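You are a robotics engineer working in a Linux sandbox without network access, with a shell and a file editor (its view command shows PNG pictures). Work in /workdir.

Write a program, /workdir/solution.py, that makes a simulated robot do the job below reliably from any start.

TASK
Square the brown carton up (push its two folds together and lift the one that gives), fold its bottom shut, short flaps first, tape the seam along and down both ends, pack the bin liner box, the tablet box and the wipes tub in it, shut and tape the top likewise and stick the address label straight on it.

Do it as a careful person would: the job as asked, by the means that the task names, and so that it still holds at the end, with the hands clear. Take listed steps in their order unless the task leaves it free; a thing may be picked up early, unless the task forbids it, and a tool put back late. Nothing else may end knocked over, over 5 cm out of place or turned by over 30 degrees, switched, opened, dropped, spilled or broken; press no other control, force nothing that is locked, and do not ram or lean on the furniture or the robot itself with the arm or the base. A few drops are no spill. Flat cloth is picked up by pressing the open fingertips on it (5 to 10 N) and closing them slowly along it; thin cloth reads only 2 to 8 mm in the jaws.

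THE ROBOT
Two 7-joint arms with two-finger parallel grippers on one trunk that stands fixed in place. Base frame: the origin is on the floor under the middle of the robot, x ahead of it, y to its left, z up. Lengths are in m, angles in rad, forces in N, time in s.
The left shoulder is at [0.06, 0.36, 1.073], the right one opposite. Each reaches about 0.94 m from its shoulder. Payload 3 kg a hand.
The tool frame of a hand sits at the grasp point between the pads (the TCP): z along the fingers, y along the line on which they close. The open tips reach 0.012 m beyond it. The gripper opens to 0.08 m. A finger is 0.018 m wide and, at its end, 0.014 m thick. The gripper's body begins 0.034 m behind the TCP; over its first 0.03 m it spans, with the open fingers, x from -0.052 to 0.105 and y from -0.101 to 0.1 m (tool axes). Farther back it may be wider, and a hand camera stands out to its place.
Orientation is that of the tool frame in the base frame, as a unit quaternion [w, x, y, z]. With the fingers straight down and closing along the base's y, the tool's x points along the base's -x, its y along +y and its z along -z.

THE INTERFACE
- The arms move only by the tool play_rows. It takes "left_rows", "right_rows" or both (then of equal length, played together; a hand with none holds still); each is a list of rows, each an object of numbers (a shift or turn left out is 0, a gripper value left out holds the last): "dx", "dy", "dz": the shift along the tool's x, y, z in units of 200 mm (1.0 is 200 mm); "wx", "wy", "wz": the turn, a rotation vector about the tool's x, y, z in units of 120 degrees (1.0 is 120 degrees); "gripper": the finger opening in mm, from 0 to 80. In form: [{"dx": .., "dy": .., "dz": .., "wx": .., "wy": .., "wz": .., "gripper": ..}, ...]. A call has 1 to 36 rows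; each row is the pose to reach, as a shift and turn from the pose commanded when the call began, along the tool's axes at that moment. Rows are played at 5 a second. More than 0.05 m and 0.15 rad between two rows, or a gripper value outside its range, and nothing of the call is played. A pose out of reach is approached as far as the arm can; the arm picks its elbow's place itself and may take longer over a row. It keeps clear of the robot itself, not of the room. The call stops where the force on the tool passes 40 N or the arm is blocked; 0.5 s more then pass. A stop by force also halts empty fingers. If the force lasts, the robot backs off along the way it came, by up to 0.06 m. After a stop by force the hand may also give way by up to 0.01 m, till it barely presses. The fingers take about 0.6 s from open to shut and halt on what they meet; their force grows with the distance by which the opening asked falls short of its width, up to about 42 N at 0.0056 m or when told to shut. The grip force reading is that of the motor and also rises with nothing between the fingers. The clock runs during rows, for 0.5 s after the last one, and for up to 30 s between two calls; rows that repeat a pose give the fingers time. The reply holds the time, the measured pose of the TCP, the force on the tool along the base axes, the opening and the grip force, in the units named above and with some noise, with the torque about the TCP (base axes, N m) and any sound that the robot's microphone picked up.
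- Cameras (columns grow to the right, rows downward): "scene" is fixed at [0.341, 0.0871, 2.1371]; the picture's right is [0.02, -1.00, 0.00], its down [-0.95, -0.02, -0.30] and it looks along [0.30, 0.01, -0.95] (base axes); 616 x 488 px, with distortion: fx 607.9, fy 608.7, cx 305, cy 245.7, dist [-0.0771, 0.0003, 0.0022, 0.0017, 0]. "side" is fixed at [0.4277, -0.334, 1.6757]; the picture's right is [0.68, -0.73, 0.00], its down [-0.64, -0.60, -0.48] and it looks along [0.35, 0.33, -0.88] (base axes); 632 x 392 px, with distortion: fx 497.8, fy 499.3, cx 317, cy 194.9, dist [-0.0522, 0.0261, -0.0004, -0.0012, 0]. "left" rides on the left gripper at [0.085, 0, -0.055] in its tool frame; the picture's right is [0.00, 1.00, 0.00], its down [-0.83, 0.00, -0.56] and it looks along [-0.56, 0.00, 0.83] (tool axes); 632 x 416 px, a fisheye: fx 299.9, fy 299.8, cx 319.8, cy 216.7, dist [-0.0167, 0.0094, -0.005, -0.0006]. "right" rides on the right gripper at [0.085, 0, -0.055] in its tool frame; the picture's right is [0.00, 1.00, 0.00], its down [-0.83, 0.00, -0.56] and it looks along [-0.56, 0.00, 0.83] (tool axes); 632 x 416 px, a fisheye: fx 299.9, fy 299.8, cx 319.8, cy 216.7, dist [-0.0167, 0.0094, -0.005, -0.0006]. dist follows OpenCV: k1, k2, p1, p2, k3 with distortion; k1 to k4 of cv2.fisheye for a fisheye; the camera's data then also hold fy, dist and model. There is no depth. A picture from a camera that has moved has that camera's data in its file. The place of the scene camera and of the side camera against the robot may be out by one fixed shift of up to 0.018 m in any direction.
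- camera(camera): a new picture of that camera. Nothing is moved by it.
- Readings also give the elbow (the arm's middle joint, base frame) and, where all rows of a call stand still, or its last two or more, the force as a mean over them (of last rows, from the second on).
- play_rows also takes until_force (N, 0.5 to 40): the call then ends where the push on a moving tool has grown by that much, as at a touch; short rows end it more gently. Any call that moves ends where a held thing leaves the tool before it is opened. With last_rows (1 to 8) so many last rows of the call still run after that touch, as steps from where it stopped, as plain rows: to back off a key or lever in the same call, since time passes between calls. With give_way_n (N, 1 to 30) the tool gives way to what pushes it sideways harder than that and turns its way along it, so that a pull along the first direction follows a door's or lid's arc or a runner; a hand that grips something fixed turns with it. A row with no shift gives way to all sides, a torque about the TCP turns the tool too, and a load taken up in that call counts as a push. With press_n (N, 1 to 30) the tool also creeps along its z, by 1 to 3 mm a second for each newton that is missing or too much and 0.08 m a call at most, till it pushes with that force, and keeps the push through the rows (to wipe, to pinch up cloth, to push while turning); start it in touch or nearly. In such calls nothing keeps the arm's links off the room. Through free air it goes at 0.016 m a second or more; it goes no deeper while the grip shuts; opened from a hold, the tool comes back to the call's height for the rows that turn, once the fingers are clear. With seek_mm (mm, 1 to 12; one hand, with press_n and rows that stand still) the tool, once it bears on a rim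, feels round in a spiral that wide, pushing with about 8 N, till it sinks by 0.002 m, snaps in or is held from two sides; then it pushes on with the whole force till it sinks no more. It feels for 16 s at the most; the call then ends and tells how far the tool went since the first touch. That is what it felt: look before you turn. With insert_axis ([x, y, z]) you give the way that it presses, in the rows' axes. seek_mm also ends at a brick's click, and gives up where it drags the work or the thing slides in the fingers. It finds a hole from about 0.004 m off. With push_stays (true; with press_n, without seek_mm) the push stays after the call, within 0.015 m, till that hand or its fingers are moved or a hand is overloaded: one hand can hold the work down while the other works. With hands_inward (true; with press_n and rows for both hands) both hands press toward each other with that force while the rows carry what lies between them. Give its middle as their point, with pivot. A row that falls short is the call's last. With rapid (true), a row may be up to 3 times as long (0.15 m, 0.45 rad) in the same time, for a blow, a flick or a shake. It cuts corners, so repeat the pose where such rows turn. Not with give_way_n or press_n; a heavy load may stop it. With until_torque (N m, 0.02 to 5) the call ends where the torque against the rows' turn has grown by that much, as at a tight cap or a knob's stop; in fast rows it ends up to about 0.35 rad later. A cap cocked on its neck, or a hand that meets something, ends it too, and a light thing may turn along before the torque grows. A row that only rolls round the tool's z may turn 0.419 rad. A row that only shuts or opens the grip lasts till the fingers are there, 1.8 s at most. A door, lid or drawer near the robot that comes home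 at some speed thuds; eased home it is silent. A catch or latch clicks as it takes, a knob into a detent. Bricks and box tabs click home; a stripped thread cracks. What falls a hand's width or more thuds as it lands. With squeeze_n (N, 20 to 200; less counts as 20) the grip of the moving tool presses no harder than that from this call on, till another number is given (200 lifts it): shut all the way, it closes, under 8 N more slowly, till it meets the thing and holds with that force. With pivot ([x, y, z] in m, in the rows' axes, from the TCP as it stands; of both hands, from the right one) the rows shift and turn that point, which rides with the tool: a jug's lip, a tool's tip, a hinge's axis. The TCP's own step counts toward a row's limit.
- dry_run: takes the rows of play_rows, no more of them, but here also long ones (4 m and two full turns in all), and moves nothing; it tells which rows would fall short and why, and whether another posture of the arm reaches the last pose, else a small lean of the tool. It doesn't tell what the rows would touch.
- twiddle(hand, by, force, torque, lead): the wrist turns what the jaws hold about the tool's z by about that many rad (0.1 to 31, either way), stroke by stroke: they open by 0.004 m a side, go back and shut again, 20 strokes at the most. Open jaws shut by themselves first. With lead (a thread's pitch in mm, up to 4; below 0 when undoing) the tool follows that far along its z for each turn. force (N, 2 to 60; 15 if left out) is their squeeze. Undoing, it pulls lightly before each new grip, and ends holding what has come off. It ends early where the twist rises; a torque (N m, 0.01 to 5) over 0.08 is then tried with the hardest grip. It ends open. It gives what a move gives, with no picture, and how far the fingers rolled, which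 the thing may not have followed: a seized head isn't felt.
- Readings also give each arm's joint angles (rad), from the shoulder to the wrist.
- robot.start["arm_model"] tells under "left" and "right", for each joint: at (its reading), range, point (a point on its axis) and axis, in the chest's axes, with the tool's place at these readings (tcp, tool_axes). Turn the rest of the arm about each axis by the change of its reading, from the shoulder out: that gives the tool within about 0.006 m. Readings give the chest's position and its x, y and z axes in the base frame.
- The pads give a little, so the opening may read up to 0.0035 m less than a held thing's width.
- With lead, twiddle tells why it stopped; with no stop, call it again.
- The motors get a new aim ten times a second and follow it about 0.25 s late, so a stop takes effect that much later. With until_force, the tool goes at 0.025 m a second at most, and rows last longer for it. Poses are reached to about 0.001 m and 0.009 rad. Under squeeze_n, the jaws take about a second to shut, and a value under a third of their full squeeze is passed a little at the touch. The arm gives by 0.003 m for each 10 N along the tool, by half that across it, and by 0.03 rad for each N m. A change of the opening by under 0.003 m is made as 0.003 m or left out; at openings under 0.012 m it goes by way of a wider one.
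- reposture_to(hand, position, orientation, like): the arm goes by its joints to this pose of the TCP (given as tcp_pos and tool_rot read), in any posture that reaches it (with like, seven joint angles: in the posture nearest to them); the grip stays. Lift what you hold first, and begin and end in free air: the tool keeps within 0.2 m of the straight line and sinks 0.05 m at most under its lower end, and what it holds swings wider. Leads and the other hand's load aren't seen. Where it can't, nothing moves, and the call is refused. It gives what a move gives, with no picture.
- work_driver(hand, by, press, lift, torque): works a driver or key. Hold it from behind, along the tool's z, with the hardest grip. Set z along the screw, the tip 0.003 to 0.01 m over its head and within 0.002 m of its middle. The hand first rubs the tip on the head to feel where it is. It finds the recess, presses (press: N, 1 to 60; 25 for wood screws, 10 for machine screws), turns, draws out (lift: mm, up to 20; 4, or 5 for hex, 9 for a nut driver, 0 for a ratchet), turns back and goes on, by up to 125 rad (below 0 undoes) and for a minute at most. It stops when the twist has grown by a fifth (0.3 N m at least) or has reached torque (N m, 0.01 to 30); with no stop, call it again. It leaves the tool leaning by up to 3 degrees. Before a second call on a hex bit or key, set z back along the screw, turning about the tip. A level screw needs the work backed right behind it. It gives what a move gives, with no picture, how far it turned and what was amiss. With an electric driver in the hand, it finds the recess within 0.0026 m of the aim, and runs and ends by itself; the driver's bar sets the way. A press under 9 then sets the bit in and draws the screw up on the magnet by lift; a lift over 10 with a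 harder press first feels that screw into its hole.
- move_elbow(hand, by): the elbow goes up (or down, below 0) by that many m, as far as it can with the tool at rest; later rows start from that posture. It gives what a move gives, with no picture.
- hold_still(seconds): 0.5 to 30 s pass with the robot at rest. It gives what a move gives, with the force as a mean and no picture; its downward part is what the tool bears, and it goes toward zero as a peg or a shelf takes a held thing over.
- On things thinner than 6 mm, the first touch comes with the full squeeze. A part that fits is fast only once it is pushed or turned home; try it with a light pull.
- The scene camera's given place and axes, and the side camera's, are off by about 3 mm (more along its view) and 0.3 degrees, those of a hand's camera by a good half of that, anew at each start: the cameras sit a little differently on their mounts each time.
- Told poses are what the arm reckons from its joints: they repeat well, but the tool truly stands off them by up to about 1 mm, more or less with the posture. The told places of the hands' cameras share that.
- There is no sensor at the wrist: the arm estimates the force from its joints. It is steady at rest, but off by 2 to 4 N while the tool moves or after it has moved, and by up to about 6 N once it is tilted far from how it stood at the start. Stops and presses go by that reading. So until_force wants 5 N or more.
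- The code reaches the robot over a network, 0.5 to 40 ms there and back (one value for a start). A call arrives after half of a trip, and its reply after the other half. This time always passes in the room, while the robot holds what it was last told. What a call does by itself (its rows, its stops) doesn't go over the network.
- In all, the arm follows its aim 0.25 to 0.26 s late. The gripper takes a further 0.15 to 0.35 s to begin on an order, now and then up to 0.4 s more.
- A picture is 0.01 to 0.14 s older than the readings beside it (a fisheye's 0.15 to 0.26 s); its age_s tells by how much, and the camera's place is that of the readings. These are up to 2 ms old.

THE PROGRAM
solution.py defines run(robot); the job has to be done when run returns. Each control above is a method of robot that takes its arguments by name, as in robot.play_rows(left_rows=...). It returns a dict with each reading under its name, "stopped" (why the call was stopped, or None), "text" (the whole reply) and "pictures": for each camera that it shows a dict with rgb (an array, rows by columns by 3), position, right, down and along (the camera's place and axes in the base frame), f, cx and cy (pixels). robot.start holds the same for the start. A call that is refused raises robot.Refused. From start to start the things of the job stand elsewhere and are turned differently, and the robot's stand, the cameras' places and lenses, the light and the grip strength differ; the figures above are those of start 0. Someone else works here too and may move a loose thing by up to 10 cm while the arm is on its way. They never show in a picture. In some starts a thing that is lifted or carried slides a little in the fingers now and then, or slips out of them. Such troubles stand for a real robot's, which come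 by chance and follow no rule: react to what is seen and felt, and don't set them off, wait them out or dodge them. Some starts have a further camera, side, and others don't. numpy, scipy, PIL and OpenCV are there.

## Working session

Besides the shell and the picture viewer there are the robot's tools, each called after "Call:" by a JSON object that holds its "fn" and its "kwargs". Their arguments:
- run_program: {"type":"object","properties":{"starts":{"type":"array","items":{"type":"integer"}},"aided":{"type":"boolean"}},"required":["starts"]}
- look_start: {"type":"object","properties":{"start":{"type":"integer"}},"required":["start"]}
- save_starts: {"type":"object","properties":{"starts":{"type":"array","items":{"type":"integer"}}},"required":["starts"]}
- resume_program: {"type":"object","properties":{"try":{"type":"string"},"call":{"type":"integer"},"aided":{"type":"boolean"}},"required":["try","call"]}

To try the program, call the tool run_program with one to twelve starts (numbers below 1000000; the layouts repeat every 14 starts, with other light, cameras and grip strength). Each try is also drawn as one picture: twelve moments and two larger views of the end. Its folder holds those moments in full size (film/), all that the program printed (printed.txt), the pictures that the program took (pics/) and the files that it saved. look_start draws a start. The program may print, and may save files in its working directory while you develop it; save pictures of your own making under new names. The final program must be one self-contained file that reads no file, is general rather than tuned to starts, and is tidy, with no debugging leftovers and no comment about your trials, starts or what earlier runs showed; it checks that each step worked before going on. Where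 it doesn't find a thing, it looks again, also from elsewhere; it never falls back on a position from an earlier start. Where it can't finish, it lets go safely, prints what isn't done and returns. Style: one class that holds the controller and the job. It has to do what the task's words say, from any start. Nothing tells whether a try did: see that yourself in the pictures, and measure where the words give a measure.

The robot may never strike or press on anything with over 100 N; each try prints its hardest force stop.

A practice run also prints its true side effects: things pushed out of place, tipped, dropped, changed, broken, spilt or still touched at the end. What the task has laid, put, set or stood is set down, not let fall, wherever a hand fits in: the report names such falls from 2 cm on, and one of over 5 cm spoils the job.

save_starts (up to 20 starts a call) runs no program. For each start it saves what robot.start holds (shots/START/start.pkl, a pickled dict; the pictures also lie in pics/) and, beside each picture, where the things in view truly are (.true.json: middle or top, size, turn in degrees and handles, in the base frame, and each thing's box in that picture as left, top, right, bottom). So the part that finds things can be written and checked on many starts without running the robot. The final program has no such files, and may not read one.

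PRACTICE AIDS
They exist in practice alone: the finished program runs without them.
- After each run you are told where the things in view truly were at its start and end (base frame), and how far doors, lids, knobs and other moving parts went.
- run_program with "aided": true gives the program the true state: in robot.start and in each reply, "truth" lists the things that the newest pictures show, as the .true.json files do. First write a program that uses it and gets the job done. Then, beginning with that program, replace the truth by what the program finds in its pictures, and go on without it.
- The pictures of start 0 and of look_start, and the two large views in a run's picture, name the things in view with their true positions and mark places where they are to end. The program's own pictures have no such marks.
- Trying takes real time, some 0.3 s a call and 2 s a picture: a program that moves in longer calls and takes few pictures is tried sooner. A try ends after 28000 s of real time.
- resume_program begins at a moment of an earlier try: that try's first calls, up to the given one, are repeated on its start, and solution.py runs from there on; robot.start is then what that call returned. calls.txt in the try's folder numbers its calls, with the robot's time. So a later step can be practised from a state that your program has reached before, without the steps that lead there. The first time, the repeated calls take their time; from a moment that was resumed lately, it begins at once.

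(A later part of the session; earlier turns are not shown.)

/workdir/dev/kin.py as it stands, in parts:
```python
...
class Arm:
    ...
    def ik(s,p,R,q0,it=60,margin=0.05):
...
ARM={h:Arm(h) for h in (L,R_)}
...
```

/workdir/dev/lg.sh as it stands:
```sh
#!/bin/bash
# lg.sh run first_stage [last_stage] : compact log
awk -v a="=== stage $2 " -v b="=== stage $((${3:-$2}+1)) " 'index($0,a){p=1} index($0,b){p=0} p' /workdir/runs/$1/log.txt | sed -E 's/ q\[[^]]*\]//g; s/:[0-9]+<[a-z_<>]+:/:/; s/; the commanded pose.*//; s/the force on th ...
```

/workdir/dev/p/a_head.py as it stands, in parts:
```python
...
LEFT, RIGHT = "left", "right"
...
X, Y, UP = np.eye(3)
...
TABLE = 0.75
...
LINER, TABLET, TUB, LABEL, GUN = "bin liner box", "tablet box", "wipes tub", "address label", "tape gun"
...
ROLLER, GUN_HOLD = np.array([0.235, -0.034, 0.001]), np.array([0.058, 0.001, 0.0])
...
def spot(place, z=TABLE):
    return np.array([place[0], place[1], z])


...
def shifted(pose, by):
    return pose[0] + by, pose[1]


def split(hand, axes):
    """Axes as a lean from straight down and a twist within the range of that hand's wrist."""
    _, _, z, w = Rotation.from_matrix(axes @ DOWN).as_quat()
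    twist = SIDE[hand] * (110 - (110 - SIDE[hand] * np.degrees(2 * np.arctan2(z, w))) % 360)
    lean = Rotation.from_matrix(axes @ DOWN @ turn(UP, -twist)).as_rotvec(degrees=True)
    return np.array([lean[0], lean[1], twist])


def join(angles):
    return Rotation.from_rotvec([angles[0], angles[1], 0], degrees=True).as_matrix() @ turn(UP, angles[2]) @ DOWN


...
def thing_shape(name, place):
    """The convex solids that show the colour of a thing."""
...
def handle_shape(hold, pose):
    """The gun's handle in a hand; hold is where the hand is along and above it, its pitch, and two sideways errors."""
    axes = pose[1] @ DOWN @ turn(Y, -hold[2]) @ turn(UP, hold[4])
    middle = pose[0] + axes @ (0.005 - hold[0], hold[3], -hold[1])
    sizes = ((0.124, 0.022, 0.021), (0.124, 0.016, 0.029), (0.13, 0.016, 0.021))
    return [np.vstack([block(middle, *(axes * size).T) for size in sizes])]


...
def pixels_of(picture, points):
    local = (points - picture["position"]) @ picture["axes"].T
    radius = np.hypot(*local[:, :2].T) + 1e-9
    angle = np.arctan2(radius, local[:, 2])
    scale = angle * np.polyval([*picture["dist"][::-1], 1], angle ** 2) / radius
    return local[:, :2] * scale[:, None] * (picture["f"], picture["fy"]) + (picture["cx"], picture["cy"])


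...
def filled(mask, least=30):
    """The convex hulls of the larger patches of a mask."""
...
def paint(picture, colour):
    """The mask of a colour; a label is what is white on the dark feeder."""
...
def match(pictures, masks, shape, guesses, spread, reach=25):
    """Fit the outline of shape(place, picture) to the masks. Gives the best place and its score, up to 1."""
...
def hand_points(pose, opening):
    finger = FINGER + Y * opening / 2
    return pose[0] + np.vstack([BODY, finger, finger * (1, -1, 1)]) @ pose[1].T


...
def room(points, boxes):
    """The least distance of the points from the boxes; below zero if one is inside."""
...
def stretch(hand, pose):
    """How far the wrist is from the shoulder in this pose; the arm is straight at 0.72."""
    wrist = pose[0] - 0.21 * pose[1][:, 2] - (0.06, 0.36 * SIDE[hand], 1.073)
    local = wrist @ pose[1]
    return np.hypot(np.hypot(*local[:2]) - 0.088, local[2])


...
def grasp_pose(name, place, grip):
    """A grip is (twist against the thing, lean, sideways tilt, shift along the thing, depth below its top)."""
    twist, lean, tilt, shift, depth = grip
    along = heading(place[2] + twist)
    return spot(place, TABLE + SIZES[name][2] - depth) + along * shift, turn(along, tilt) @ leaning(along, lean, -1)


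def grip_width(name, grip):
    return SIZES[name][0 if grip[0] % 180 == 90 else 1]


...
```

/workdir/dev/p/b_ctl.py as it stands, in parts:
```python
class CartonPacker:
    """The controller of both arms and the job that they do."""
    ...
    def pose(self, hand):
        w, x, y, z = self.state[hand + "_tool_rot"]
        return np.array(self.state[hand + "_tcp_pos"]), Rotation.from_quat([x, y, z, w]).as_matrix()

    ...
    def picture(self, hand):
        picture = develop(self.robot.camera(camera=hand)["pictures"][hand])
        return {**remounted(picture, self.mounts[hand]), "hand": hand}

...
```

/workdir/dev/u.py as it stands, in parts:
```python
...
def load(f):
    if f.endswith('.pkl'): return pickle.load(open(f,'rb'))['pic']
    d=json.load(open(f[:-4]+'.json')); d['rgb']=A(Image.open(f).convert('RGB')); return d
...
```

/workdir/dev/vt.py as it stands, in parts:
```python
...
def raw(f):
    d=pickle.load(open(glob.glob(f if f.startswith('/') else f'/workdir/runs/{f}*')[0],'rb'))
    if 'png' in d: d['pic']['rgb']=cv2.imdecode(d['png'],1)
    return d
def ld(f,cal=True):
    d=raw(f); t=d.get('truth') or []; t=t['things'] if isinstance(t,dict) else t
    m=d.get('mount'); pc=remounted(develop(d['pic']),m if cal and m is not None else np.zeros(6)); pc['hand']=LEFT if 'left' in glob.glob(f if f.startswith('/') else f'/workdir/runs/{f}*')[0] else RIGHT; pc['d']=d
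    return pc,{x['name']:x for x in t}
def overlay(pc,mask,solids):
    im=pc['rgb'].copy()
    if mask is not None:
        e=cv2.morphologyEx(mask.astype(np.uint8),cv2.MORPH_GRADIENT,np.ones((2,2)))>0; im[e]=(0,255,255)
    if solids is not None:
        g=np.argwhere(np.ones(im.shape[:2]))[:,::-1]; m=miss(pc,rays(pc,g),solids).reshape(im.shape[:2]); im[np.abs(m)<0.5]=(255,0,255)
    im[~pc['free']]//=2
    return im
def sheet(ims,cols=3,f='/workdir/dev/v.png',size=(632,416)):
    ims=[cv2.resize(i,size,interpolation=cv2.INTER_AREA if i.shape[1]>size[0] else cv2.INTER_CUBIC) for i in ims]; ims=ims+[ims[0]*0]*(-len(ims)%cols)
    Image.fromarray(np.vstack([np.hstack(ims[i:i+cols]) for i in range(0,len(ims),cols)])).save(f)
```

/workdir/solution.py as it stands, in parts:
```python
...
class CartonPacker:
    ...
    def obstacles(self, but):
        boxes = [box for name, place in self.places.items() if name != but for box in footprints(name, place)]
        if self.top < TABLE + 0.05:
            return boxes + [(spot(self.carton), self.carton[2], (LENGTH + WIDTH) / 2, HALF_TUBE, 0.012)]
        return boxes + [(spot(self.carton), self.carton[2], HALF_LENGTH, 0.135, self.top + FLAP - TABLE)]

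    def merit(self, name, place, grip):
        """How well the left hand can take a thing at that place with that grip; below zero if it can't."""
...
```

View /workdir/dev/v.png

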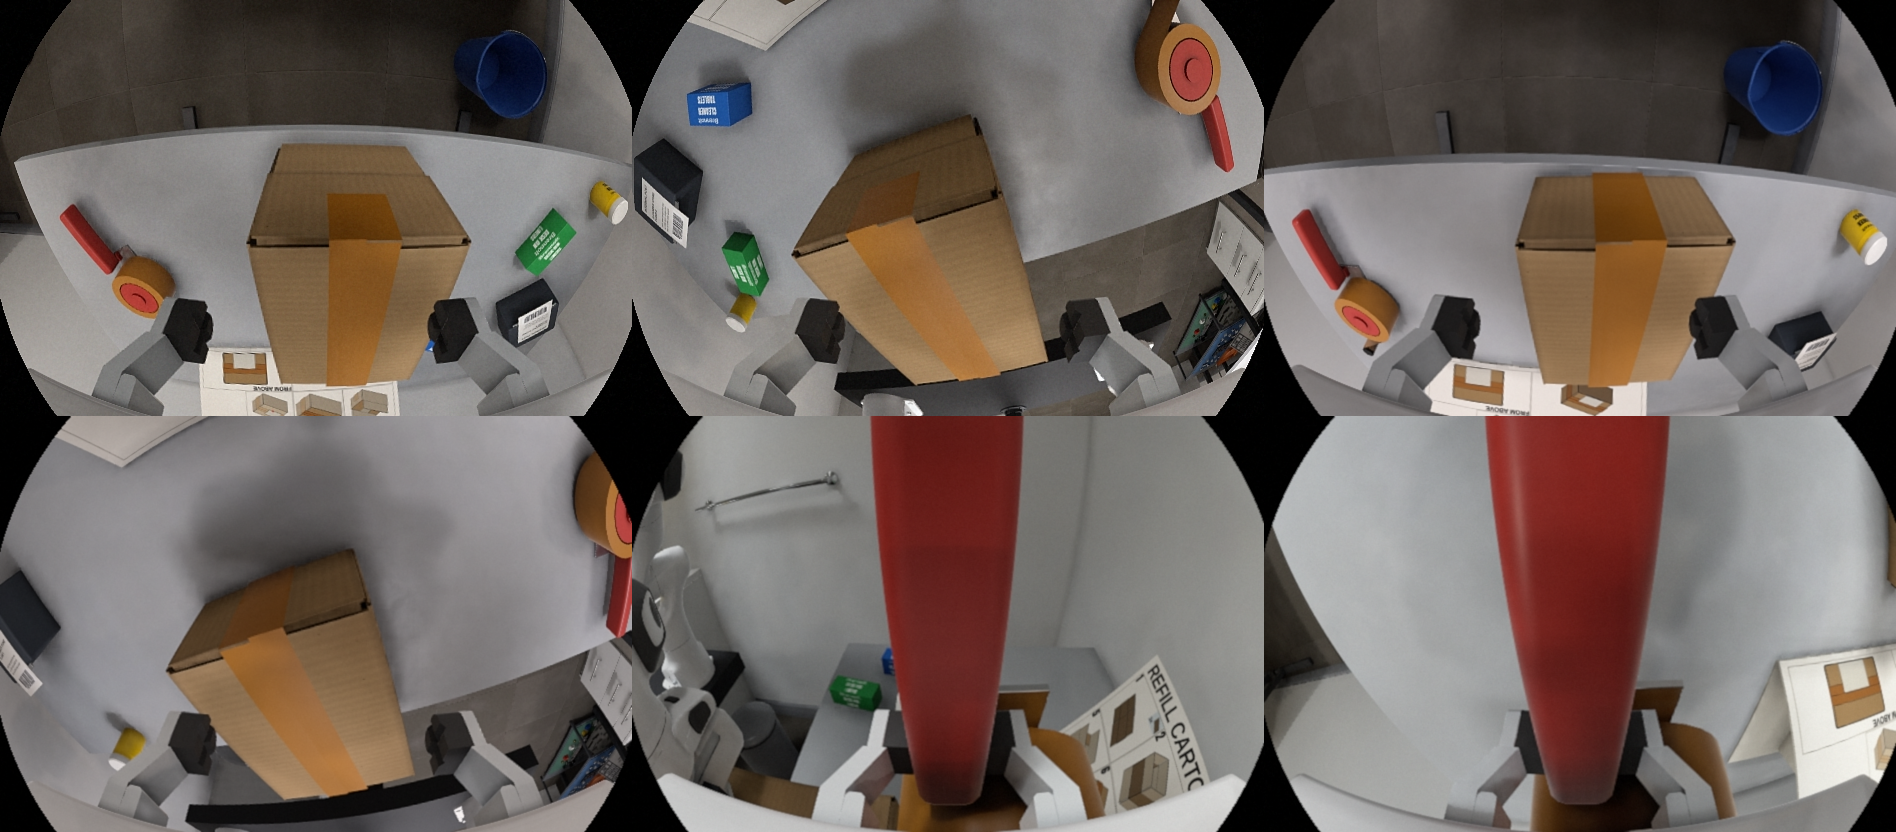

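```bash
cd /workdir/dev; python3 - <<'E'
from vt import *
import re
ims=[]
for run in sorted(glob.glob('/workdir/runs/04[79]_*')):
    L=open(f'{run}/log.txt').read().split('\n')
    for k,l in enumerate(L):
        if ' pic right check_hold' in l and 'lay_strip' in l:
            prev=[x for x in L[:k] if '|r [' in x][-1]; tcp=np.array(re.search(r'\|r \[([^\]]*)\]',prev)[1].split(),float)
            pc,T=ld(f'{run[14:]}/c{int(l.split()[0]):03d}'); h=np.array(T['red tape gun']['handles'][0])*1000
            m=paint(pc,'red'); col=m[300:,310:330].mean(1)
            print(run[14:],l.split()[0],'true u',h[2]-tcp[2],'end row',300+np.max(np.nonzero(col>0.5)[0]),'cy',round(pc['cy'],1),L[k+1].strip())
            im=(255*(pc['rgb']/255.)**0.55).astype(np.uint8); e=cv2.morphologyEx(m.astype(np.uint8),cv2.MORPH_GRADIENT,np.ones((2,2)))>0; im[e]=(0,255,255); ims.append(im[296:416,240:400])
sheet(ims,6,size=(320,240))
E
```

```text
049_start33 126 true u 58.0 end row 398 cy 216.7 HOLD True [58.0 -0.6 -0.2] sc 1.00
049_start34 123 true u 58.0 end row 393 cy 216.7 HOLD True [58.0 1.2 -0.4] sc 1.00
049_start34 271 true u 59.0 end row 395 cy 216.7 HOLD True [58.0 0.3 -0.7] sc 1.00
049_start36 189 true u 56.0 end row 387 cy 216.7 HOLD True [58.0 2.5 -0.8] sc 1.00
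049_start36 220 true u 56.0 end row 386 cy 216.7 HOLD True [58.0 2.8 -0.3] sc 1.00
049_start36 247 true u 57.0 end row 386 cy 216.7 HOLD True [58.0 2.1 -0.5] sc 1.00
```

View /workdir/dev/v.png

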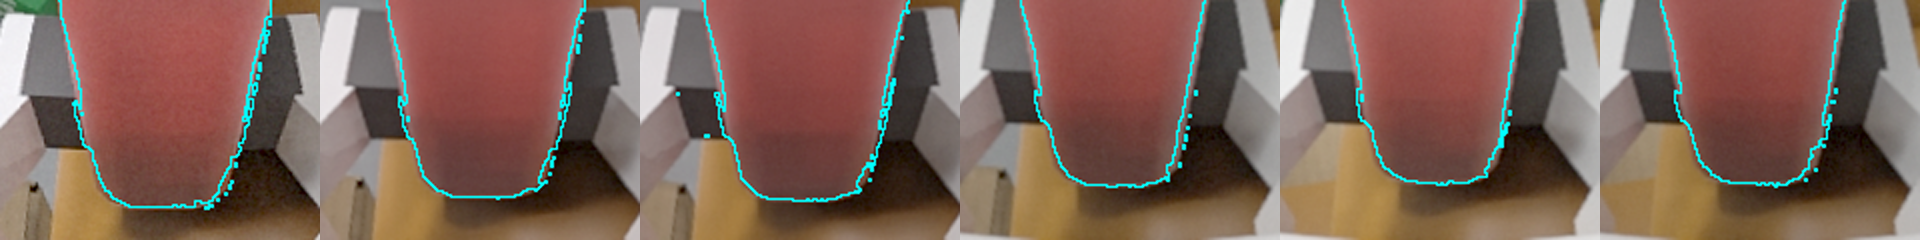

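```bash
cd /workdir/dev; cat > t_hold.py <<'E'
from vt import *
import re
for run in sorted(glob.glob('/workdir/runs/04[79]_*')):
    L=open(f'{run}/log.txt').read().split('\n')
    for k,l in enumerate(L):
        if ' pic right check_hold' in l:
            pc,T=ld(f'{run[14:]}/c{int(l.split()[0]):03d}'); r=raw(f'{run[14:]}/c{int(l.split()[0]):03d}')['pic']
            A=np.array([r['right'],r['down'],r['along']]); Lc=np.array([[0,1,0],[-0.83,0,-0.56],[-0.56,0,0.83]]); Lc/=np.linalg.norm(Lc,axis=1,keepdims=True)
            R=A.T@Lc; pose=(np.array(r['position'])-R@[0.085,0,-0.055],R)
            h=np.array(T['red tape gun']['handles'][0]); tu=(h-pose[0])@R[:,0]
            pc['free'][300:]=False; pc['free'][350:412,290:350]=True
            hold,s=match([pc],[paint(pc,'red')],lambda hold,_:handle_shape(hold,pose),[np.r_[GUN_HOLD+c,0,0] for c in ((0,0,0),(0,0,-10))],np.array([0.01,0.003,6,0.003,1]))
            print(run[14:],l.split()[0],f'true u {tu*1000:.1f}',hold*[1e3,1e3,1,1e3,1],f'{s:.2f}')
E
python3 t_hold.py
cat > t_tub.py <<'E'
from vt import *
def paint2(picture):
    hue, saturation, value = cv2.split(picture["hsv"])
    side = filled(paint(picture, "yellow"))
    distance = cv2.distanceTransform(np.uint8(~side), cv2.DIST_L2, 3)
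    grey = saturation < 0.15
    around = grey & (value > 0.55) & (distance <= distance.min() + 90)
    level = np.median(value[around]) if around.any() else 1.0
    sure = cv2.erode(np.uint8(side | (grey & (value > 1.17 * level))), np.ones((5, 5)))
    other = cv2.erode(np.uint8(~side & (~grey | (value < level))), np.ones((5, 5)))
    return cv2.watershed(cv2.GaussianBlur(picture["rgb"],(0,0),0.7), np.int32(2 * sure + other)) == 2
ims=[]; import re
for run in sorted(glob.glob('/workdir/runs/04[6-9]_*')):
    L=open(f'{run}/log.txt').read().split('\n'); n=0
    for k,l in enumerate(L):
        if 'SPOT wipes' in l:
            n+=1
            if n>3: break
            pl=[x for x in L[:k] if ' pic ' in x][-1]; pc,T=ld(f'{run[14:]}/c{int(pl.split()[0]):03d}')
            if TUB not in T: continue
            c=np.r_[T[TUB]['centre'][:2],0]; o=f"{run[14:]} {pl.split()[0]} {'close' if 'pick' in pl.split()[3][:5] else 'far  '}"
            for m in (paint(pc,'tub'),paint2(pc)):
                p,s=match([pc],[m],lambda p,_:thing_shape(TUB,p),[c+[.005,.005,0]],np.array([0.03,0.03,30])); o+=f' | {(p-c)[:2]*1000} {s:.2f}'
            print(o)
            u,v=pixels_of(pc,spot(c,0.79)[None])[0].astype(int); ims.append(cv2.getRectSubPix(overlay(pc,m,None),(180,180),(float(u),float(v))))
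sheet(ims,10,size=(180,180))
E
python3 t_tub.py | sed 's/\(\.[0-9]\)[0-9]\{2,\}/\1/g'
```

```text
047_start28 107 true u 58.2 [53.8245  0.6767  0.3117  0.2745 -0.2944] 0.97
047_start28 110 true u 58.4 [49.4065  2.2059 -1.1816  0.1432  0.1561] 0.97
047_start28 113 true u 57.9 [51.9365  1.5675 -0.7277 -0.054  -0.0395] 1.00
047_start28 134 true u 56.1 [48.7655  1.997  -1.3323  0.1597  0.1536] 0.96
047_start28 255 true u 59.0 [53.1998  0.7632 -0.3497  0.1824 -0.1916] 0.98
047_start28 258 true u 58.1 [49.6587  2.011  -1.6237  0.1575  0.1751] 0.97
047_start28 261 true u 57.2 [52.9507  1.4295 -1.3011 -0.0008 -0.0022] 1.00
047_start28 285 true u 57.3 [49.0444  1.7346 -2.3075  0.1316  0.1404] 0.96
047_start30 107 true u 54.5 [48.446   2.0496 -0.8101  0.9529 -0.608 ] 0.96
047_start30 110 true u 54.9 [44.6308  2.7132 -1.4703  0.8624 -0.2068] 0.95
047_start30 113 true u 56.1 [51.5728  1.1601 -0.346   0.8389 -0.2611] 1.00
047_start30 135 true u 53.5 [45.0149  2.1107 -1.1759  0.9175 -0.2033] 0.95
049_start33 126 true u 58.3 [54.206  -0.1141 -0.5028  0.5227 -0.4297] 0.99
049_start33 141 true u 57.5 [54.0582 -0.2864 -1.0634  0.8479 -0.1872] 0.97
049_start34 123 true u 58.2 [52.6488  1.1272 -0.3782  1.0851 -0.0335] 0.99
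049_start34 138 true u 58.5 [50.1329  1.4337 -1.6192  1.4327  0.2417] 0.97
049_start34 271 true u 59.2 [53.7663  0.1612 -0.9007  1.1158 -0.0106] 1.00
049_start34 286 true u 58.4 [52.7715  0.5057 -2.6627  1.4504  0.2425] 0.97
049_start36 189 true u 56.8 [49.8189  1.8941 -0.9971  1.1185 -0.2552] 1.00
049_start36 201 true u 56.8 [41.9777  2.5148 -6.5308  1.0779 -0.2268] 0.90
049_start36 220 true u 56.1 [49.6614  2.6001 -0.5638  1.1496 -0.2344] 0.99
049_start36 226 true u 69.4 [61.5939  4.2789 12.5394  3.6923  0.0983] 0.18
049_start36 247 true u 57.5 [50.857   1.9085 -0.767   1.1435 -0.2417] 0.99
049_start36 253 true u 68.8 [60.2582  4.822   5.208   4.1675  0.1466] 0.16
046_start28 11 far   | [-0.5  0.0] 0.98 | [-0.7  0.1] 0.99
046_start30 11 far   | [-0.8 -3.2] 0.97 | [-1.1 -2.6] 0.97
046_start31 11 far   | [-0.9 -0.1] 0.90 | [-1.2  0.2] 0.91
046_start33 11 far   | [ 0.2  -0.9] 0.92 | [ 0.0 -0.0 ] 0.92
046_start33 15 close | [0.6 0.1] 0.76 | [0.6 0.0] 0.87
046_start35 11 far   | [-1.8 -0.9] 0.92 | [-1.8 -0.0] 0.91
046_start35 15 close | [ 2.1 -9.0] 0.60 | [ 0.5 -9.0 ] 0.93
046_start35 17 far   | [-2.1 -1.7 ] 0.94 | [-2.2 -1.6] 0.77
046_start41 11 far   | [-1.0   1.6] 0.98 | [-1.7  2.1] 0.99
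047_start28 11 far   | [-0.6 -0.4] 0.98 | [-0.9 -0.1] 0.99
047_start28 203 close | [-0.3   1.4] 0.82 | [-0.5  1.5] 0.92
047_start30 11 far   | [-0.9 -3.5] 0.96 | [-0.5  -3.1] 0.92
047_start31 11 far   | [-1.7 -0.3] 0.92 | [-2.3 -0.3] 0.94
047_start33 11 far   | [ 0.2 -1.0] 0.87 | [ 0.3 -0.0] 0.93
047_start33 15 close | [ 0.7 -0.3] 0.78 | [ 0.7 -0.1] 0.90
048_start28 11 far   | [-0.8  -0.1] 0.97 | [-0.7  0.0] 0.97
048_start30 11 far   | [-1.3 -2.8] 0.95 | [-1.3 -1.8] 0.87
048_start31 11 far   | [-1.0 -0.3] 0.92 | [-1.8  0.0 ] 0.87
048_start33 11 far   | [ 0.2 -1.3] 0.89 | [-0.0 -0.2] 0.98
048_start33 15 close | [ 0.4 -0.6] 0.74 | [ 0.2 -0.5] 0.93
049_start33 11 far   | [-0.0 -1.0] 0.91 | [0.2 0.0] 0.94
049_start33 15 close | [ 0.2 -0.4] 0.82 | [ 0.3 -0.3 ] 0.92
049_start34 11 far   | [-1.5  1.3] 0.75 | [-2.1  2.2] 0.68
049_start34 13 far   | [-0.6  4.9] 0.90 | [-1.8  4.5] 0.83
049_start36 11 far   | [-2.7 -0.5] 0.81 | [-2.6 -0.1] 0.78
049_start36 15 close | [-1.7  0.8] 0.60 | [-2.9  0.9] 0.82
049_start36 17 far   | [-2.5 -0.6] 0.84 | [-2.8 -0.0] 0.81
```

View /workdir/dev/v.png

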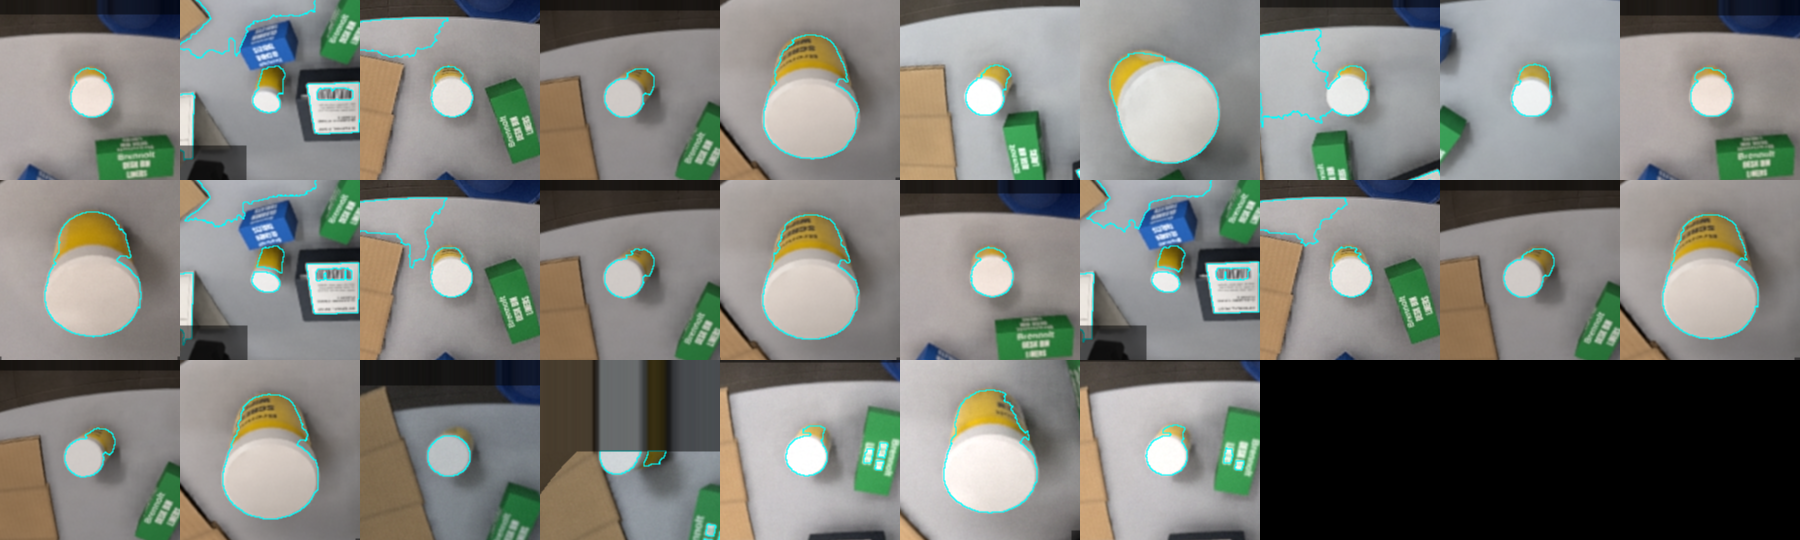

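```bash
cd /workdir/dev; python3 - <<'E'
s=open('t_tub.py').read()
a=s.index('    grey = saturation'); b=s.index('ims=[]')
s=s[:a]+'''    grey = (saturation < 0.15) & (value > 0.5)
    near, around = (grey & (distance < reach) for reach in (30, 90))
    if not near.any():
        return side
    sure = cv2.erode(np.uint8(side | (near & (value > 0.95 * np.percentile(value[near], 95)))), np.ones((3, 3)))
    other = cv2.erode(np.uint8(~side & (~grey | (distance > 130) | (value < np.median(value[around])))), np.ones((7, 7)))
    return filled(cv2.watershed(cv2.GaussianBlur(picture["rgb"], (0, 0), 0.7), np.int32(2 * sure + other)) == 2)
'''+s[b:]
open('t_tub.py','w').write(s)
E
python3 t_tub.py | sed 's/\(\.[0-9]\)[0-9]\{2,\}/\1/g' | awk -F'|' '{print $1 $3}' | paste - - ; grep -A6 "^14 " ../runs/046_start35/log.txt | cut -c1-170; cd ..; dev/lg.sh 049_start34 13 | cut -c1-200 | head -16; dev/lg.sh 049_start34 16 | cut -c1-200 | head -14
```

```text
046_start28 11 far    [-0.8  0.1] 1.00	046_start30 11 far    [-2.1 -2.5] 0.99
046_start31 11 far    [-1.0 -0.4] 1.00	046_start33 11 far    [0.5  0.2] 1.00
046_start33 15 close  [0.2 0.1] 0.99	046_start35 11 far    [-1.7 -0.0] 1.00
046_start35 15 close  [ 0.2 -9.1] 0.98	046_start35 17 far    [-2.0 -1.1] 1.00
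046_start41 11 far    [-1.7  2.1] 1.00	047_start28 11 far    [-0.9 -0.1] 1.00
047_start28 203 close  [-0.7  1.5] 1.00	047_start30 11 far    [-2.2 -2.8] 1.00
047_start31 11 far    [-2.0 -0.6] 1.00	047_start33 11 far    [0.67   0.3] 0.99
047_start33 15 close  [ 0.4 -0.1] 0.98	048_start28 11 far    [-0.7  0.0] 1.00
048_start30 11 far    [-3.4 -1.7] 0.96	048_start31 11 far    [-1.1  -0.2] 1.00
048_start33 11 far    [ 0.1 -0.1] 1.00	048_start33 15 close  [-0.0 -0.4] 0.99
049_start33 11 far    [0.0  0.1] 1.00	049_start33 15 close  [-0.0 -0.2] 1.00
049_start34 11 far    [-1.5  1.9] 0.93	049_start34 13 far    [-1.2  4.6] 0.88
049_start36 11 far    [-2.7 -0.3 ] 0.93	049_start36 15 close  [-3.0   1.0] 0.97
049_start36 17 far    [-2.8 -0.5] 0.92	
14 t26 travel:468<pick:613  |l [635 222 887] F[-0.1 0.1 0.7] w80.0 q[0.1 0.4 0.1 2.1 -0.1 0.7 -0.2]
15 pic left pick:613<move_aside:645
   SPOT wipes tub False [0.6351 0.223  0.    ] sc 0.60 err [21.1 -67.0] 40.0 z0.785 tilt 0
16 t29 travel:468<survey:529  |l [599 320 1100] F[1.4 -0.2 0.0] w80.0 q[0.0 -0.1 0.0 2.2 -0.0 0.9 0.1]
17 pic left survey:529<pick:615
   SPOT wipes tub True [0.612  0.2881 0.    ] sc 0.94 err [-2.0 -1.9] 40.0 z0.785 tilt 0
18 t31 travel:468<pick:613  |l [611 288 886] F[0.5 0.1 1.0] w80.0 q[0.1 0.3 0.1 2.2 -0.0 0.6 -0.4]
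=== stage 13 folding the short top flaps after call 226
227 t575 fold_short_flaps:1163  |l [661 171 1013] F[0.8 0.2 0.4] w79.8 g0 T[-0.12 -0.13 0.07]
228 t582 travel:942  |r [767 -107 944] F[0.1 2.3 0.1] w0.0 g20 T[-0.20 0.15 0.05]
229 t586 fold_short_flaps:1163  |r [705 -106 888] F[0.7 2.2 3.2] w9.9 g0 T[-0.23 -0.04 0.06]
     >> stopped in row 17 (right hand): the force on the tool passed its limit at 44 N (the readings are from after the stop)
!!! TROUBLE the arm was stopped: stopped in row 17 (right hand): the force on the tool passed its limit at 44 N (the readings are from after the stop)
230 t587 jaws:469  |l [661 171 1013] F[0.8 -0.9 -1.8] w79.8 g0 T[0.09 -0.01 0.04]
231 t588 jaws:469  |r [705 -107 888] F[-0.5 1.8 4.7] w15.9 g0 T[-0.20 -0.26 -0.02]
232 t590 attempt:1158  |l [661 184 1061] F[-0.5 -1.0 1.0] w79.8 g0 T[0.16 -0.15 -0.03] |r [700 -116 936] F[0.0 1.6 -1.6] w15.9 g0 T[-0.12 0.03 -0.05]
233 t591 attempt:1158  |l [661 184 1080] F[1.4 -0.2 0.2] w79.8 g0 T[0.04 0.10 0.02] |r [702 -118 1080] F[-1.6 2.1 1.0] w15.9 g0 T[-0.25 -0.06 -0.06]
=== stage 13 folding the short top flaps after call 233
234 t592 fold_short_flaps:1163  |l [662 284 1081] F[0.3 0.7 -0.7] w79.8 g0 T[-0.07 -0.12 0.03]
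235 t594 travel:942  |r [767 -107 942] F[-1.1 2.9 -0.4] w0.0 g19 T[-0.30 0.03 0.11]
236 t599 fold_short_flaps:1163  |r [701 -105 845] F[-1.8 0.3 3.4] w0.0 g20 T[-0.21 -0.05 0.16]
237 t607 wait:944 hold_still |l [662 284 1081] F[0.6 0.2 0.7] w79.8 g0 T[-0.09 -0.01 0.10] |r [701 -105 845] F[-1.5 0.6 3.3] w0.0 g20 T[-0.18 -0.05 0.15]
238 t609 fold_short_flaps:1163  |r [712 -106 911] F[-1.9 1.2 1.0] w0.0 g20 T[-0.23 -0.08 -0.04]
=== stage 16 sticking the label on after call 299
300 t778 travel:1099  |l [711 277 961] F[0.4 -0.1 -2.0] w79.5 g0 T[-0.14 -0.18 0.08]
   SPOT address label True [0.8304 0.2956 8.9542] sc 0.99 err [-1.6 0.6] -0.0 z0.825 tilt 0
302 t783 travel:1105  |l [739 282 848] F[1.2 -1.0 -1.9] w30.2 g0 T[-0.24 -0.39 0.12]
     >> stopped in row 21 (left hand): the force on the tool passed its limit at 40 N (the readings are from after the stop)
!!! TROUBLE the arm was stopped: stopped in row 21 (left hand): the force on the tool passed its limit at 40 N (the readings are from after the stop)
303 t784 jaws:469  |l [739 282 849] F[0.7 -1.8 -5.0] w46.1 g0 T[-0.14 -0.85 0.11]
304 t785 jaws:469  |r [660 -259 1080] F[-0.9 2.9 0.7] w79.8 g0 T[-0.33 -0.15 0.05]
305 t787 attempt:1158  |l [700 275 881] F[1.3 -0.3 -2.3] w46.1 g0 T[-0.24 -0.51 -0.01] |r [660 -272 1128] F[-0.7 1.4 -0.3] w79.8 g0 T[-0.05 0.07 0.01]
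306 t788 attempt:1158  |l [700 276 1080] F[2.3 -2.7 -4.4] w46.1 g0 T[0.06 -0.61 0.21] |r [660 -272 1128] F[0.0 1.1 0.3] w79.8 g0 T[-0.04 0.07 0.02]
=== stage 16 sticking the label on after call 306
307 t793 travel:1099  |l [711 276 960] F[1.0 -0.7 -1.1] w80.0 g0 T[-0.02 -0.22 -0.01]
   SPOT address label True [0.8298 0.2955 8.9453] sc 0.99 err [-2.2 0.5] -0.1 z0.825 tilt 0
309 t799 travel:1105  |l [739 282 848] F[0.6 -0.2 -3.1] w30.2 g0 T[-0.21 -0.60 0.18]
```

```bash
cd /workdir/dev; cat > t_tab.py <<'E'
from vt import *
import kin
j=CartonPacker.__new__(CartonPacker); vars(j).update(pickle.load(open('../runs/049_start33/stage12.pkl','rb'))[1]); j.places.pop(LINER); print(j.places,j.carton,j.top)
pl=j.places[TABLET]; rows=[]
for g in itertools.product(range(0,360,90),(30,40,50,60),(-24,-12,0,12,24),(0,),(0.005,)):
    pose=grasp_pose(TABLET,pl,g); wrist=pose[0]-0.21*pose[1][:,2]
    roll=split(LEFT,pose[1])[2]-np.degrees(np.arctan2(wrist[1]-0.36,wrist[0]-0.06)); r=[stretch(LEFT,shifted(pose,UP*z)) for z in (0,0.07,0.2)]
    pts=hand_points(pose,min(grip_width(TABLET,g)+0.024,0.08))
    if min(r)<0.75: print(g,f'roll {roll:.0f} reach {r[0]:.3f} {r[1]:.3f} {r[2]:.3f} room {room(pts,j.obstacles(TABLET)):.3f} low {pts[:,2].min()-TABLE:.3f} merit {j.merit(TABLET,pl,g):.4f}')
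E
python3 t_tab.py; python3 - <<'E'
import glob,json,numpy as np
for n in range(14):
    T={}
    for f in glob.glob(f'/workdir/shots/{n}/pics/*.true.json'):
        for t in json.load(open(f))['things']: T[t['name']]=t
    print(n,'  '.join(f"{k[:5]} {T[k]['centre'][0]:.3f} {T[k]['centre'][1]:.3f} {T[k]['yaw']:.0f}" for k in ('bin liner box','tablet box','wipes tub','address label','leaflet') if k in T))
E
```

```text
{'tablet box': array([ 0.931 ,  0.1406, 58.7475]), 'wipes tub': array([0.6 , 0.41, 0.  ]), 'address label': array([ 0.8586,  0.3298, 30.5702]), 'tape gun': array([ 0.6794, -0.4694, 23.9015])} [  0.6599  -0.0615  -1.0244   0.9069 -42.2548 -42.8529   1.2692  -0.498 ] 0.8524999999999999
(90, 30, -24, 0, 0.005) roll -201 reach 0.723 0.711 0.706 room 0.025 low 0.009 merit -1.0000
(90, 30, -12, 0, 0.005) roll -200 reach 0.727 0.716 0.714 room 0.031 low 0.019 merit -1.0000
(90, 30, 0, 0, 0.005) roll -199 reach 0.734 0.724 0.724 room 0.040 low 0.030 merit -1.0000
(90, 30, 12, 0, 0.005) roll -199 reach 0.743 0.734 0.734 room 0.025 low 0.019 merit -1.0000
(90, 30, 24, 0, 0.005) roll -198 reach 0.754 0.745 0.745 room 0.012 low 0.009 merit -1.0000
(90, 40, -24, 0, 0.005) roll -204 reach 0.714 0.698 0.688 room 0.023 low 0.009 merit -1.0000
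(90, 40, -12, 0, 0.005) roll -202 reach 0.716 0.702 0.694 room 0.029 low 0.019 merit -1.0000
(90, 40, 0, 0, 0.005) roll -200 reach 0.720 0.707 0.701 room 0.027 low 0.030 merit -1.0000
(90, 40, 12, 0, 0.005) roll -198 reach 0.726 0.714 0.709 room 0.009 low 0.019 merit -1.0000
(90, 40, 24, 0, 0.005) roll -196 reach 0.735 0.723 0.718 room 0.005 low 0.009 merit -1.0000
(90, 50, -24, 0, 0.005) roll -208 reach 0.713 0.694 0.677 room 0.025 low 0.009 merit -1.0000
(90, 50, -12, 0, 0.005) roll -204 reach 0.713 0.695 0.680 room 0.029 low 0.019 merit -1.0000
(90, 50, 0, 0, 0.005) roll -201 reach 0.713 0.697 0.685 room 0.012 low 0.030 merit -1.0000
(90, 50, 12, 0, 0.005) roll -197 reach 0.716 0.701 0.691 room 0.001 low 0.019 merit -0.0003
(90, 50, 24, 0, 0.005) roll -193 reach 0.722 0.707 0.697 room -0.000 low 0.009 merit -1.0000
(90, 60, -24, 0, 0.005) roll -212 reach 0.719 0.697 0.674 room 0.025 low 0.003 merit -1.0000
(90, 60, -12, 0, 0.005) roll -207 reach 0.715 0.695 0.674 room 0.013 low 0.020 merit -1.0000
(90, 60, 0, 0, 0.005) roll -201 reach 0.713 0.694 0.676 room -0.001 low 0.022 merit -1.0000
(90, 60, 12, 0, 0.005) roll -196 reach 0.713 0.695 0.679 room -0.003 low 0.020 merit -0.0006
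(90, 60, 24, 0, 0.005) roll -190 reach 0.715 0.698 0.683 room -0.002 low 0.003 merit -0.0005
(180, 30, 24, 0, 0.005) roll -95 reach 0.736 0.726 0.724 room 0.008 low 0.012 merit -1.0000
(180, 40, 24, 0, 0.005) roll -90 reach 0.740 0.729 0.725 room -0.006 low 0.012 merit -1.0000
(180, 50, 24, 0, 0.005) roll -86 reach 0.748 0.735 0.729 room -0.011 low 0.009 merit -1.0000
(180, 60, 24, 0, 0.005) roll -82 reach 0.759 0.746 0.736 room -0.011 low 0.003 merit -1.0000
0 bin l 0.708 0.396 97  table 0.768 0.261 -127  wipes 0.607 0.333 42  addre 0.875 0.310 -90
1 bin l 0.655 0.329 119  table 0.798 0.194 -126  wipes 0.719 0.227 177  addre 0.875 0.310 -90
2 bin l 0.729 0.339 157  table 0.764 0.220 -75  wipes 0.843 0.211 99  addre 0.853 0.320 -87
3 bin l 0.676 0.429 -156  table 0.818 0.350 46  wipes 0.628 0.339 -97  addre 0.928 0.320 -101
4 bin l 0.675 0.335 75  table 0.761 0.210 -21  wipes 0.634 0.221 -86  addre 0.880 0.338 -78
5 bin l 0.695 0.293 153  table 0.928 0.144 61  wipes 0.607 0.204 -92  addre 0.857 0.331 -60
6 bin l 0.702 0.341 162  table 0.812 0.156 -143  wipes 0.591 0.268 -71  addre 0.831 0.295 -81
7 bin l 0.742 0.263 -175  table 0.892 0.251 127  wipes 0.637 0.224 139  addre 0.775 0.393 -63
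8 bin l 0.627 0.339 -10  table 0.710 0.445 -8  wipes 0.618 0.255 -163  addre 0.791 0.294 -88
9 bin l 0.760 0.286 -50  table 0.760 0.159 72  wipes 0.586 0.172 -101  addre 0.935 0.221 -111
10 bin l 0.742 0.334 -53  table 0.717 0.171 -47  wipes 0.622 0.192 -139  addre 0.851 0.253 -91
11 bin l 0.695 0.217 -25  table 0.757 0.425 -90  wipes 0.592 0.198 127  addre 0.875 0.310 -90
12 bin l 0.840 0.412 -102  table 0.767 0.232 -97  wipes 0.628 0.227 -112  addre 0.917 0.241 -97
13 bin l 0.743 0.150 139  table 0.583 0.156 70  wipes 0.654 0.302 -14  addre 0.953 0.193 -68
```

```bash
cd /workdir/dev; cat kin.py; python3 - <<'E'
import pickle
s=pickle.load(open('/workdir/shots/0/start.pkl','rb'))
m=s['arm_model']['left']; print(m.keys() if isinstance(m,dict) else type(m))
for h in('left','right'):
    J=s['arm_model'][h]; J=J['joints'] if 'joints' in J else J
    print(h,[ (j['range']) for j in J])
E
grep -E "pack|pick" ../runs/049_start34/log.txt | grep "|l" | sed -E 's/F\[[^]]*\]//; s/T\[[^]]*\]//' | cut -c1-130 | head -30
```

```text
import numpy as np, pickle
from scipy.spatial.transform import Rotation as Rot
from scipy.optimize import least_squares
import sys; sys.path.insert(0,'/workdir/dev')
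from lib import *
ST=pickle.load(open('/workdir/shots/0/start.pkl','rb'))
def rod(a,t):
    K=np.array([[0,-a[2],a[1]],[a[2],0,-a[0]],[-a[1],a[0],0]]); return np.eye(3)+np.sin(t)*K+(1-np.cos(t))*K@K
class Arm:
    def __init__(s,h,st=ST):
        m=st['arm_model'][h]; s.at=A(m['at']); s.rng=A(m['range']); s.pt=A(m['point'])+A(st['chest position']); s.ax=A([unit(a) for a in m['axis']])
        s.tcp=A(m['tcp'])+A(st['chest position']); s.R=A(m['tool_axes']).T
    def fk(s,q,full=False):
        R=np.eye(3); t=np.zeros(3); P=[];X=[]
        for i in range(7):
            p=R@s.pt[i]+t; a=R@s.ax[i]; P.append(p); X.append(a)
            Q=rod(a,q[i]-s.at[i]); R=Q@R; t=Q@(t-p)+p
        if full: return R@s.tcp+t,R@s.R,A(P),A(X)
        return R@s.tcp+t,R@s.R
    def ik(s,p,R,q0,it=60,margin=0.05):
        q=A(q0,float).copy(); lo=s.rng[:,0]+margin; hi=s.rng[:,1]-margin
        for _ in range(it):
            tp,tR,P,X=s.fk(q,True)
            e=np.r_[p-tp,0.3*rvec(R@tR.T)]
            if np.linalg.norm(e)<2e-4: break
            J=np.vstack([np.cross(X,tp-P).T,0.3*X.T])
            for k in range(3):
                dq=J.T@np.linalg.solve(J@J.T+1e-4*np.eye(6),e)
                bad=((q<=lo)&(dq<0))|((q>=hi)&(dq>0))
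                if not bad.any(): break
                J[:,bad]=0
            q=np.clip(q+dq*min(1,0.25/np.abs(dq).max()),lo,hi)
        return q,np.linalg.norm(e)
    def all(s,p,R,n=30,seed=0):
        rg=np.random.default_rng(seed); out=[]
        for i in range(n):
            q0=s.at.copy()+rg.normal(0,0.8,7) if i else s.at
            q,e=s.ik(p,R,np.clip(q0,s.rng[:,0]+.1,s.rng[:,1]-.1))
            if e<1e-3: out.append(q)
        return out
ARM={h:Arm(h) for h in (L,R_)}
def reach(h,p,R,n=8):
    a=ARM[h]; sols=a.all(A(p,float),R,n)
    if not sols: return None
    return max(sols,key=lambda q:np.minimum(q-a.rng[:,0],a.rng[:,1]-q).min()-0.1*np.abs(q-a.at).sum())
if __name__=='__main__':
    print(ARM[R_].fk([0.483, 0.272, 0.089, 1.988, -0.372, 0.614, 0.84]))
    for x in (0.5,0.6,0.7,0.8,0.85,0.9):
        for z in (0.76,0.85,0.95):
            print(x,z,[ reach(R_,[x,y,z],DOWN,3) is not None for y in (-0.4,-0.2,0,0.2,0.3)])
dict_keys(['at', 'range', 'point', 'axis', 'slides', 'tcp', 'tool_axes'])
182 t470 travel:486<is_packed:697  |l [659 -127 1027]  w80.0 g0  q[0.3 0.6 0.4 1.4 0.2 0.9 2.0]
184 t472 pack_goods:726<attempt:1163  |l [661 123 1028]  w80.0 g0  q[-0.1 0.3 0.4 1.9 0.5 0.9 1.6]
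185 t480 travel:486<pick:641  |l [697 315 994]  w80.0 g0  q[-0.8 0.3 0.9 2.1 -0.2 0.5 -2.7]
186 t482 travel:486<pick:641  |l [702 343 858]  w80.0 g0  q[-0.6 0.6 0.6 2.1 -0.7 0.2 -3.0]
188 t484 pick:651<pack:704  |l [702 340 833]  w69.0 g0  q[-0.6 0.7 0.5 2.1 -0.8 0.1 -2.9]
189 t486 pick:652<pack:704  |l [703 340 788]  w69.0 g0  q[-0.5 0.8 0.4 2.0 -0.8 0.1 -2.9]
190 t488 jaws:464<pick:653  |l [702 340 788]  w44.1 g26  q[-0.5 0.8 0.4 2.0 -0.8 0.1 -2.9]
191 t489 pick:655<pack:704  |l [702 340 818]  w44.1 g25  q[-0.5 0.7 0.5 2.1 -0.8 0.1 -2.9]
192 t490 pick:656<pack:704  |l [703 340 918]  w44.1 g25  q[-0.8 0.5 0.8 2.1 -0.6 0.3 -3.1]
193 t498 travel:486<pack:709  |l [668 170 995]  w44.1 g25  q[-0.2 0.3 0.4 1.9 0.3 0.8 0.8]
194 t500 travel:486<pack:709  |l [662 140 996]  w44.1 g25  q[-0.0 0.3 0.3 1.9 0.4 0.9 1.6]
195 t502 pack:710<pack_goods:727  |l [659 -111 996]  w44.1 g25  q[0.4 0.6 0.3 1.4 0.2 0.8 2.0]
196 t511 pack:712<pack_goods:727  |l [627 -110 810]  w44.1 g25  q[0.4 1.1 0.3 1.2 0.4 1.1 2.0]
197 t512 pack:713<pack_goods:727  |l [626 -110 802]  w44.1 g25  q[0.4 1.1 0.3 1.1 0.4 1.1 2.0]
199 t516 pack:718<pack_goods:727  |l [659 -110 1006]  w57.1 g0  q[0.4 0.6 0.2 1.4 0.3 0.9 2.0]
200 t518 travel:486<is_packed:697  |l [658 -126 1027]  w80.0 g0  q[0.4 0.6 0.2 1.4 0.3 0.9 2.0]
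202 t520 travel:486<is_packed:697  |l [659 -127 1026]  w80.0 g0  q[0.4 0.6 0.2 1.4 0.3 0.9 2.0]
204 t521 pack_goods:726<attempt:1163  |l [663 123 1027]  w80.0 g0  q[0.1 0.3 0.2 1.9 0.5 0.9 1.5]
205 t529 travel:486<pick:641  |l [809 155 990]  w80.0 g0  q[0.1 0.7 0.4 1.4 -0.8 0.9 -1.7]
206 t531 travel:486<pick:641  |l [813 156 863]  w80.0 g0  q[0.1 0.9 0.3 1.4 -0.9 0.8 -1.6]
208 t532 pick:651<pack:704  |l [813 155 838]  w66.1 g0  q[0.1 0.9 0.3 1.3 -0.9 0.8 -1.6]
209 t534 pick:652<pack:704  |l [812 155 794]  w66.1 g0  q[0.1 1.0 0.2 1.3 -0.9 0.7 -1.6]
210 t536 jaws:464<pick:653  |l [812 155 793]  w41.8 g26  q[0.1 1.0 0.2 1.3 -0.9 0.7 -1.6]
211 t537 pick:655<pack:704  |l [812 155 823]  w41.8 g25  q[0.1 1.0 0.2 1.3 -0.9 0.7 -1.6]
212 t539 pick:656<pack:704  |l [813 156 923]  w41.8 g25  q[0.1 0.8 0.3 1.4 -0.9 0.9 -1.7]
213 t546 travel:486<pack:709  |l [670 126 997]  w41.8 g25  q[0.1 0.3 0.2 1.9 0.5 0.9 1.3]
214 t548 travel:486<pack:709  |l [662 124 997]  w41.8 g25  q[0.1 0.3 0.2 1.9 0.6 0.9 1.5]
215 t550 pack:710<pack_goods:727  |l [659 -126 996]  w41.8 g25  q[0.4 0.7 0.2 1.4 0.3 0.8 2.0]
216 t558 pack:712<pack_goods:727  |l [669 -127 820]  w41.8 g25  q[0.5 0.9 0.2 1.5 0.4 0.4 1.8]
218 t562 pack:718<pack_goods:727  |l [659 -126 1005]  w53.9 g0  q[0.5 0.6 0.2 1.4 0.4 0.8 2.0]Traceback (most recent call last):
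  File "<stdin>", line 6, in <module>
TypeError: string indices must be integers, not 'str'
```

```bash
cd /workdir/dev; cat > t_ik.py <<'E'
from vt import *
import kin
a=kin.ARM['left']; print(a.rng.T)
pl=np.array([0.928,0.144,61])
for g in [(90,40,-12,0,.005),(90,50,-12,0,.005),(90,50,0,0,.005),(90,45,-6,0,.005),(90,55,-8,0,.005)]:
    pose=grasp_pose(TABLET,pl,g); q=np.array([-0.8,0.5,0.8,2.1,-0.6,0.3,-3.0])
    for rise in (0.2,0.1,0.05,0):
        q,e=a.ik(pose[0]+UP*rise,pose[1],q,margin=0.03); 
        if rise in (0.2,0): print(g,rise,q.round(2),f'{e:.4f} stretch {stretch(LEFT,shifted(pose,UP*rise)):.3f}')
E
python3 t_ik.py; grep -n "reach" -r /workdir/runs/04[6-9]*/log.txt | head -3
```

```text
[[-2.8623 -1.7279 -2.8623  0.1047 -2.8623 -0.576  -3.6477]
 [ 2.8623  1.7279  2.8623  3.0369  2.8623  3.1241  2.0769]]
(90, 40, -12, 0, 0.005) 0.2 [-0.1   1.09  0.62  0.97 -0.8   0.52 -3.14] 0.0001 stretch 0.690
(90, 40, -12, 0, 0.005) 0 [ 0.03  1.54  0.54  0.61 -0.82  0.37 -3.2 ] 0.0001 stretch 0.712
(90, 50, -12, 0, 0.005) 0.2 [-0.14  1.08  0.58  1.07 -0.86  0.25 -3.07] 0.0000 stretch 0.676
(90, 50, -12, 0, 0.005) 0 [-0.    1.57  0.53  0.65 -0.85  0.13 -3.18] 0.0001 stretch 0.709
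(90, 50, 0, 0, 0.005) 0.2 [-0.22  1.15  0.76  1.06 -0.71  0.31 -3.19] 0.0000 stretch 0.680
(90, 50, 0, 0, 0.005) 0 [-0.07  1.61  0.77  0.68 -0.69  0.2  -3.39] 0.0000 stretch 0.710
(90, 45, -6, 0, 0.005) 0.2 [-0.16  1.11  0.69  1.03 -0.75  0.41 -3.16] 0.0000 stretch 0.685
(90, 45, -6, 0, 0.005) 0 [-0.02  1.56  0.64  0.66 -0.75  0.28 -3.28] 0.0001 stretch 0.710
(90, 55, -8, 0, 0.005) 0.2 [-0.17  1.11  0.63  1.09 -0.83  0.15 -3.09] 0.0000 stretch 0.673
(90, 55, -8, 0, 0.005) 0 [-0.03  1.63  0.67  0.63 -0.8   0.06 -3.32] 0.0001 stretch 0.710
```

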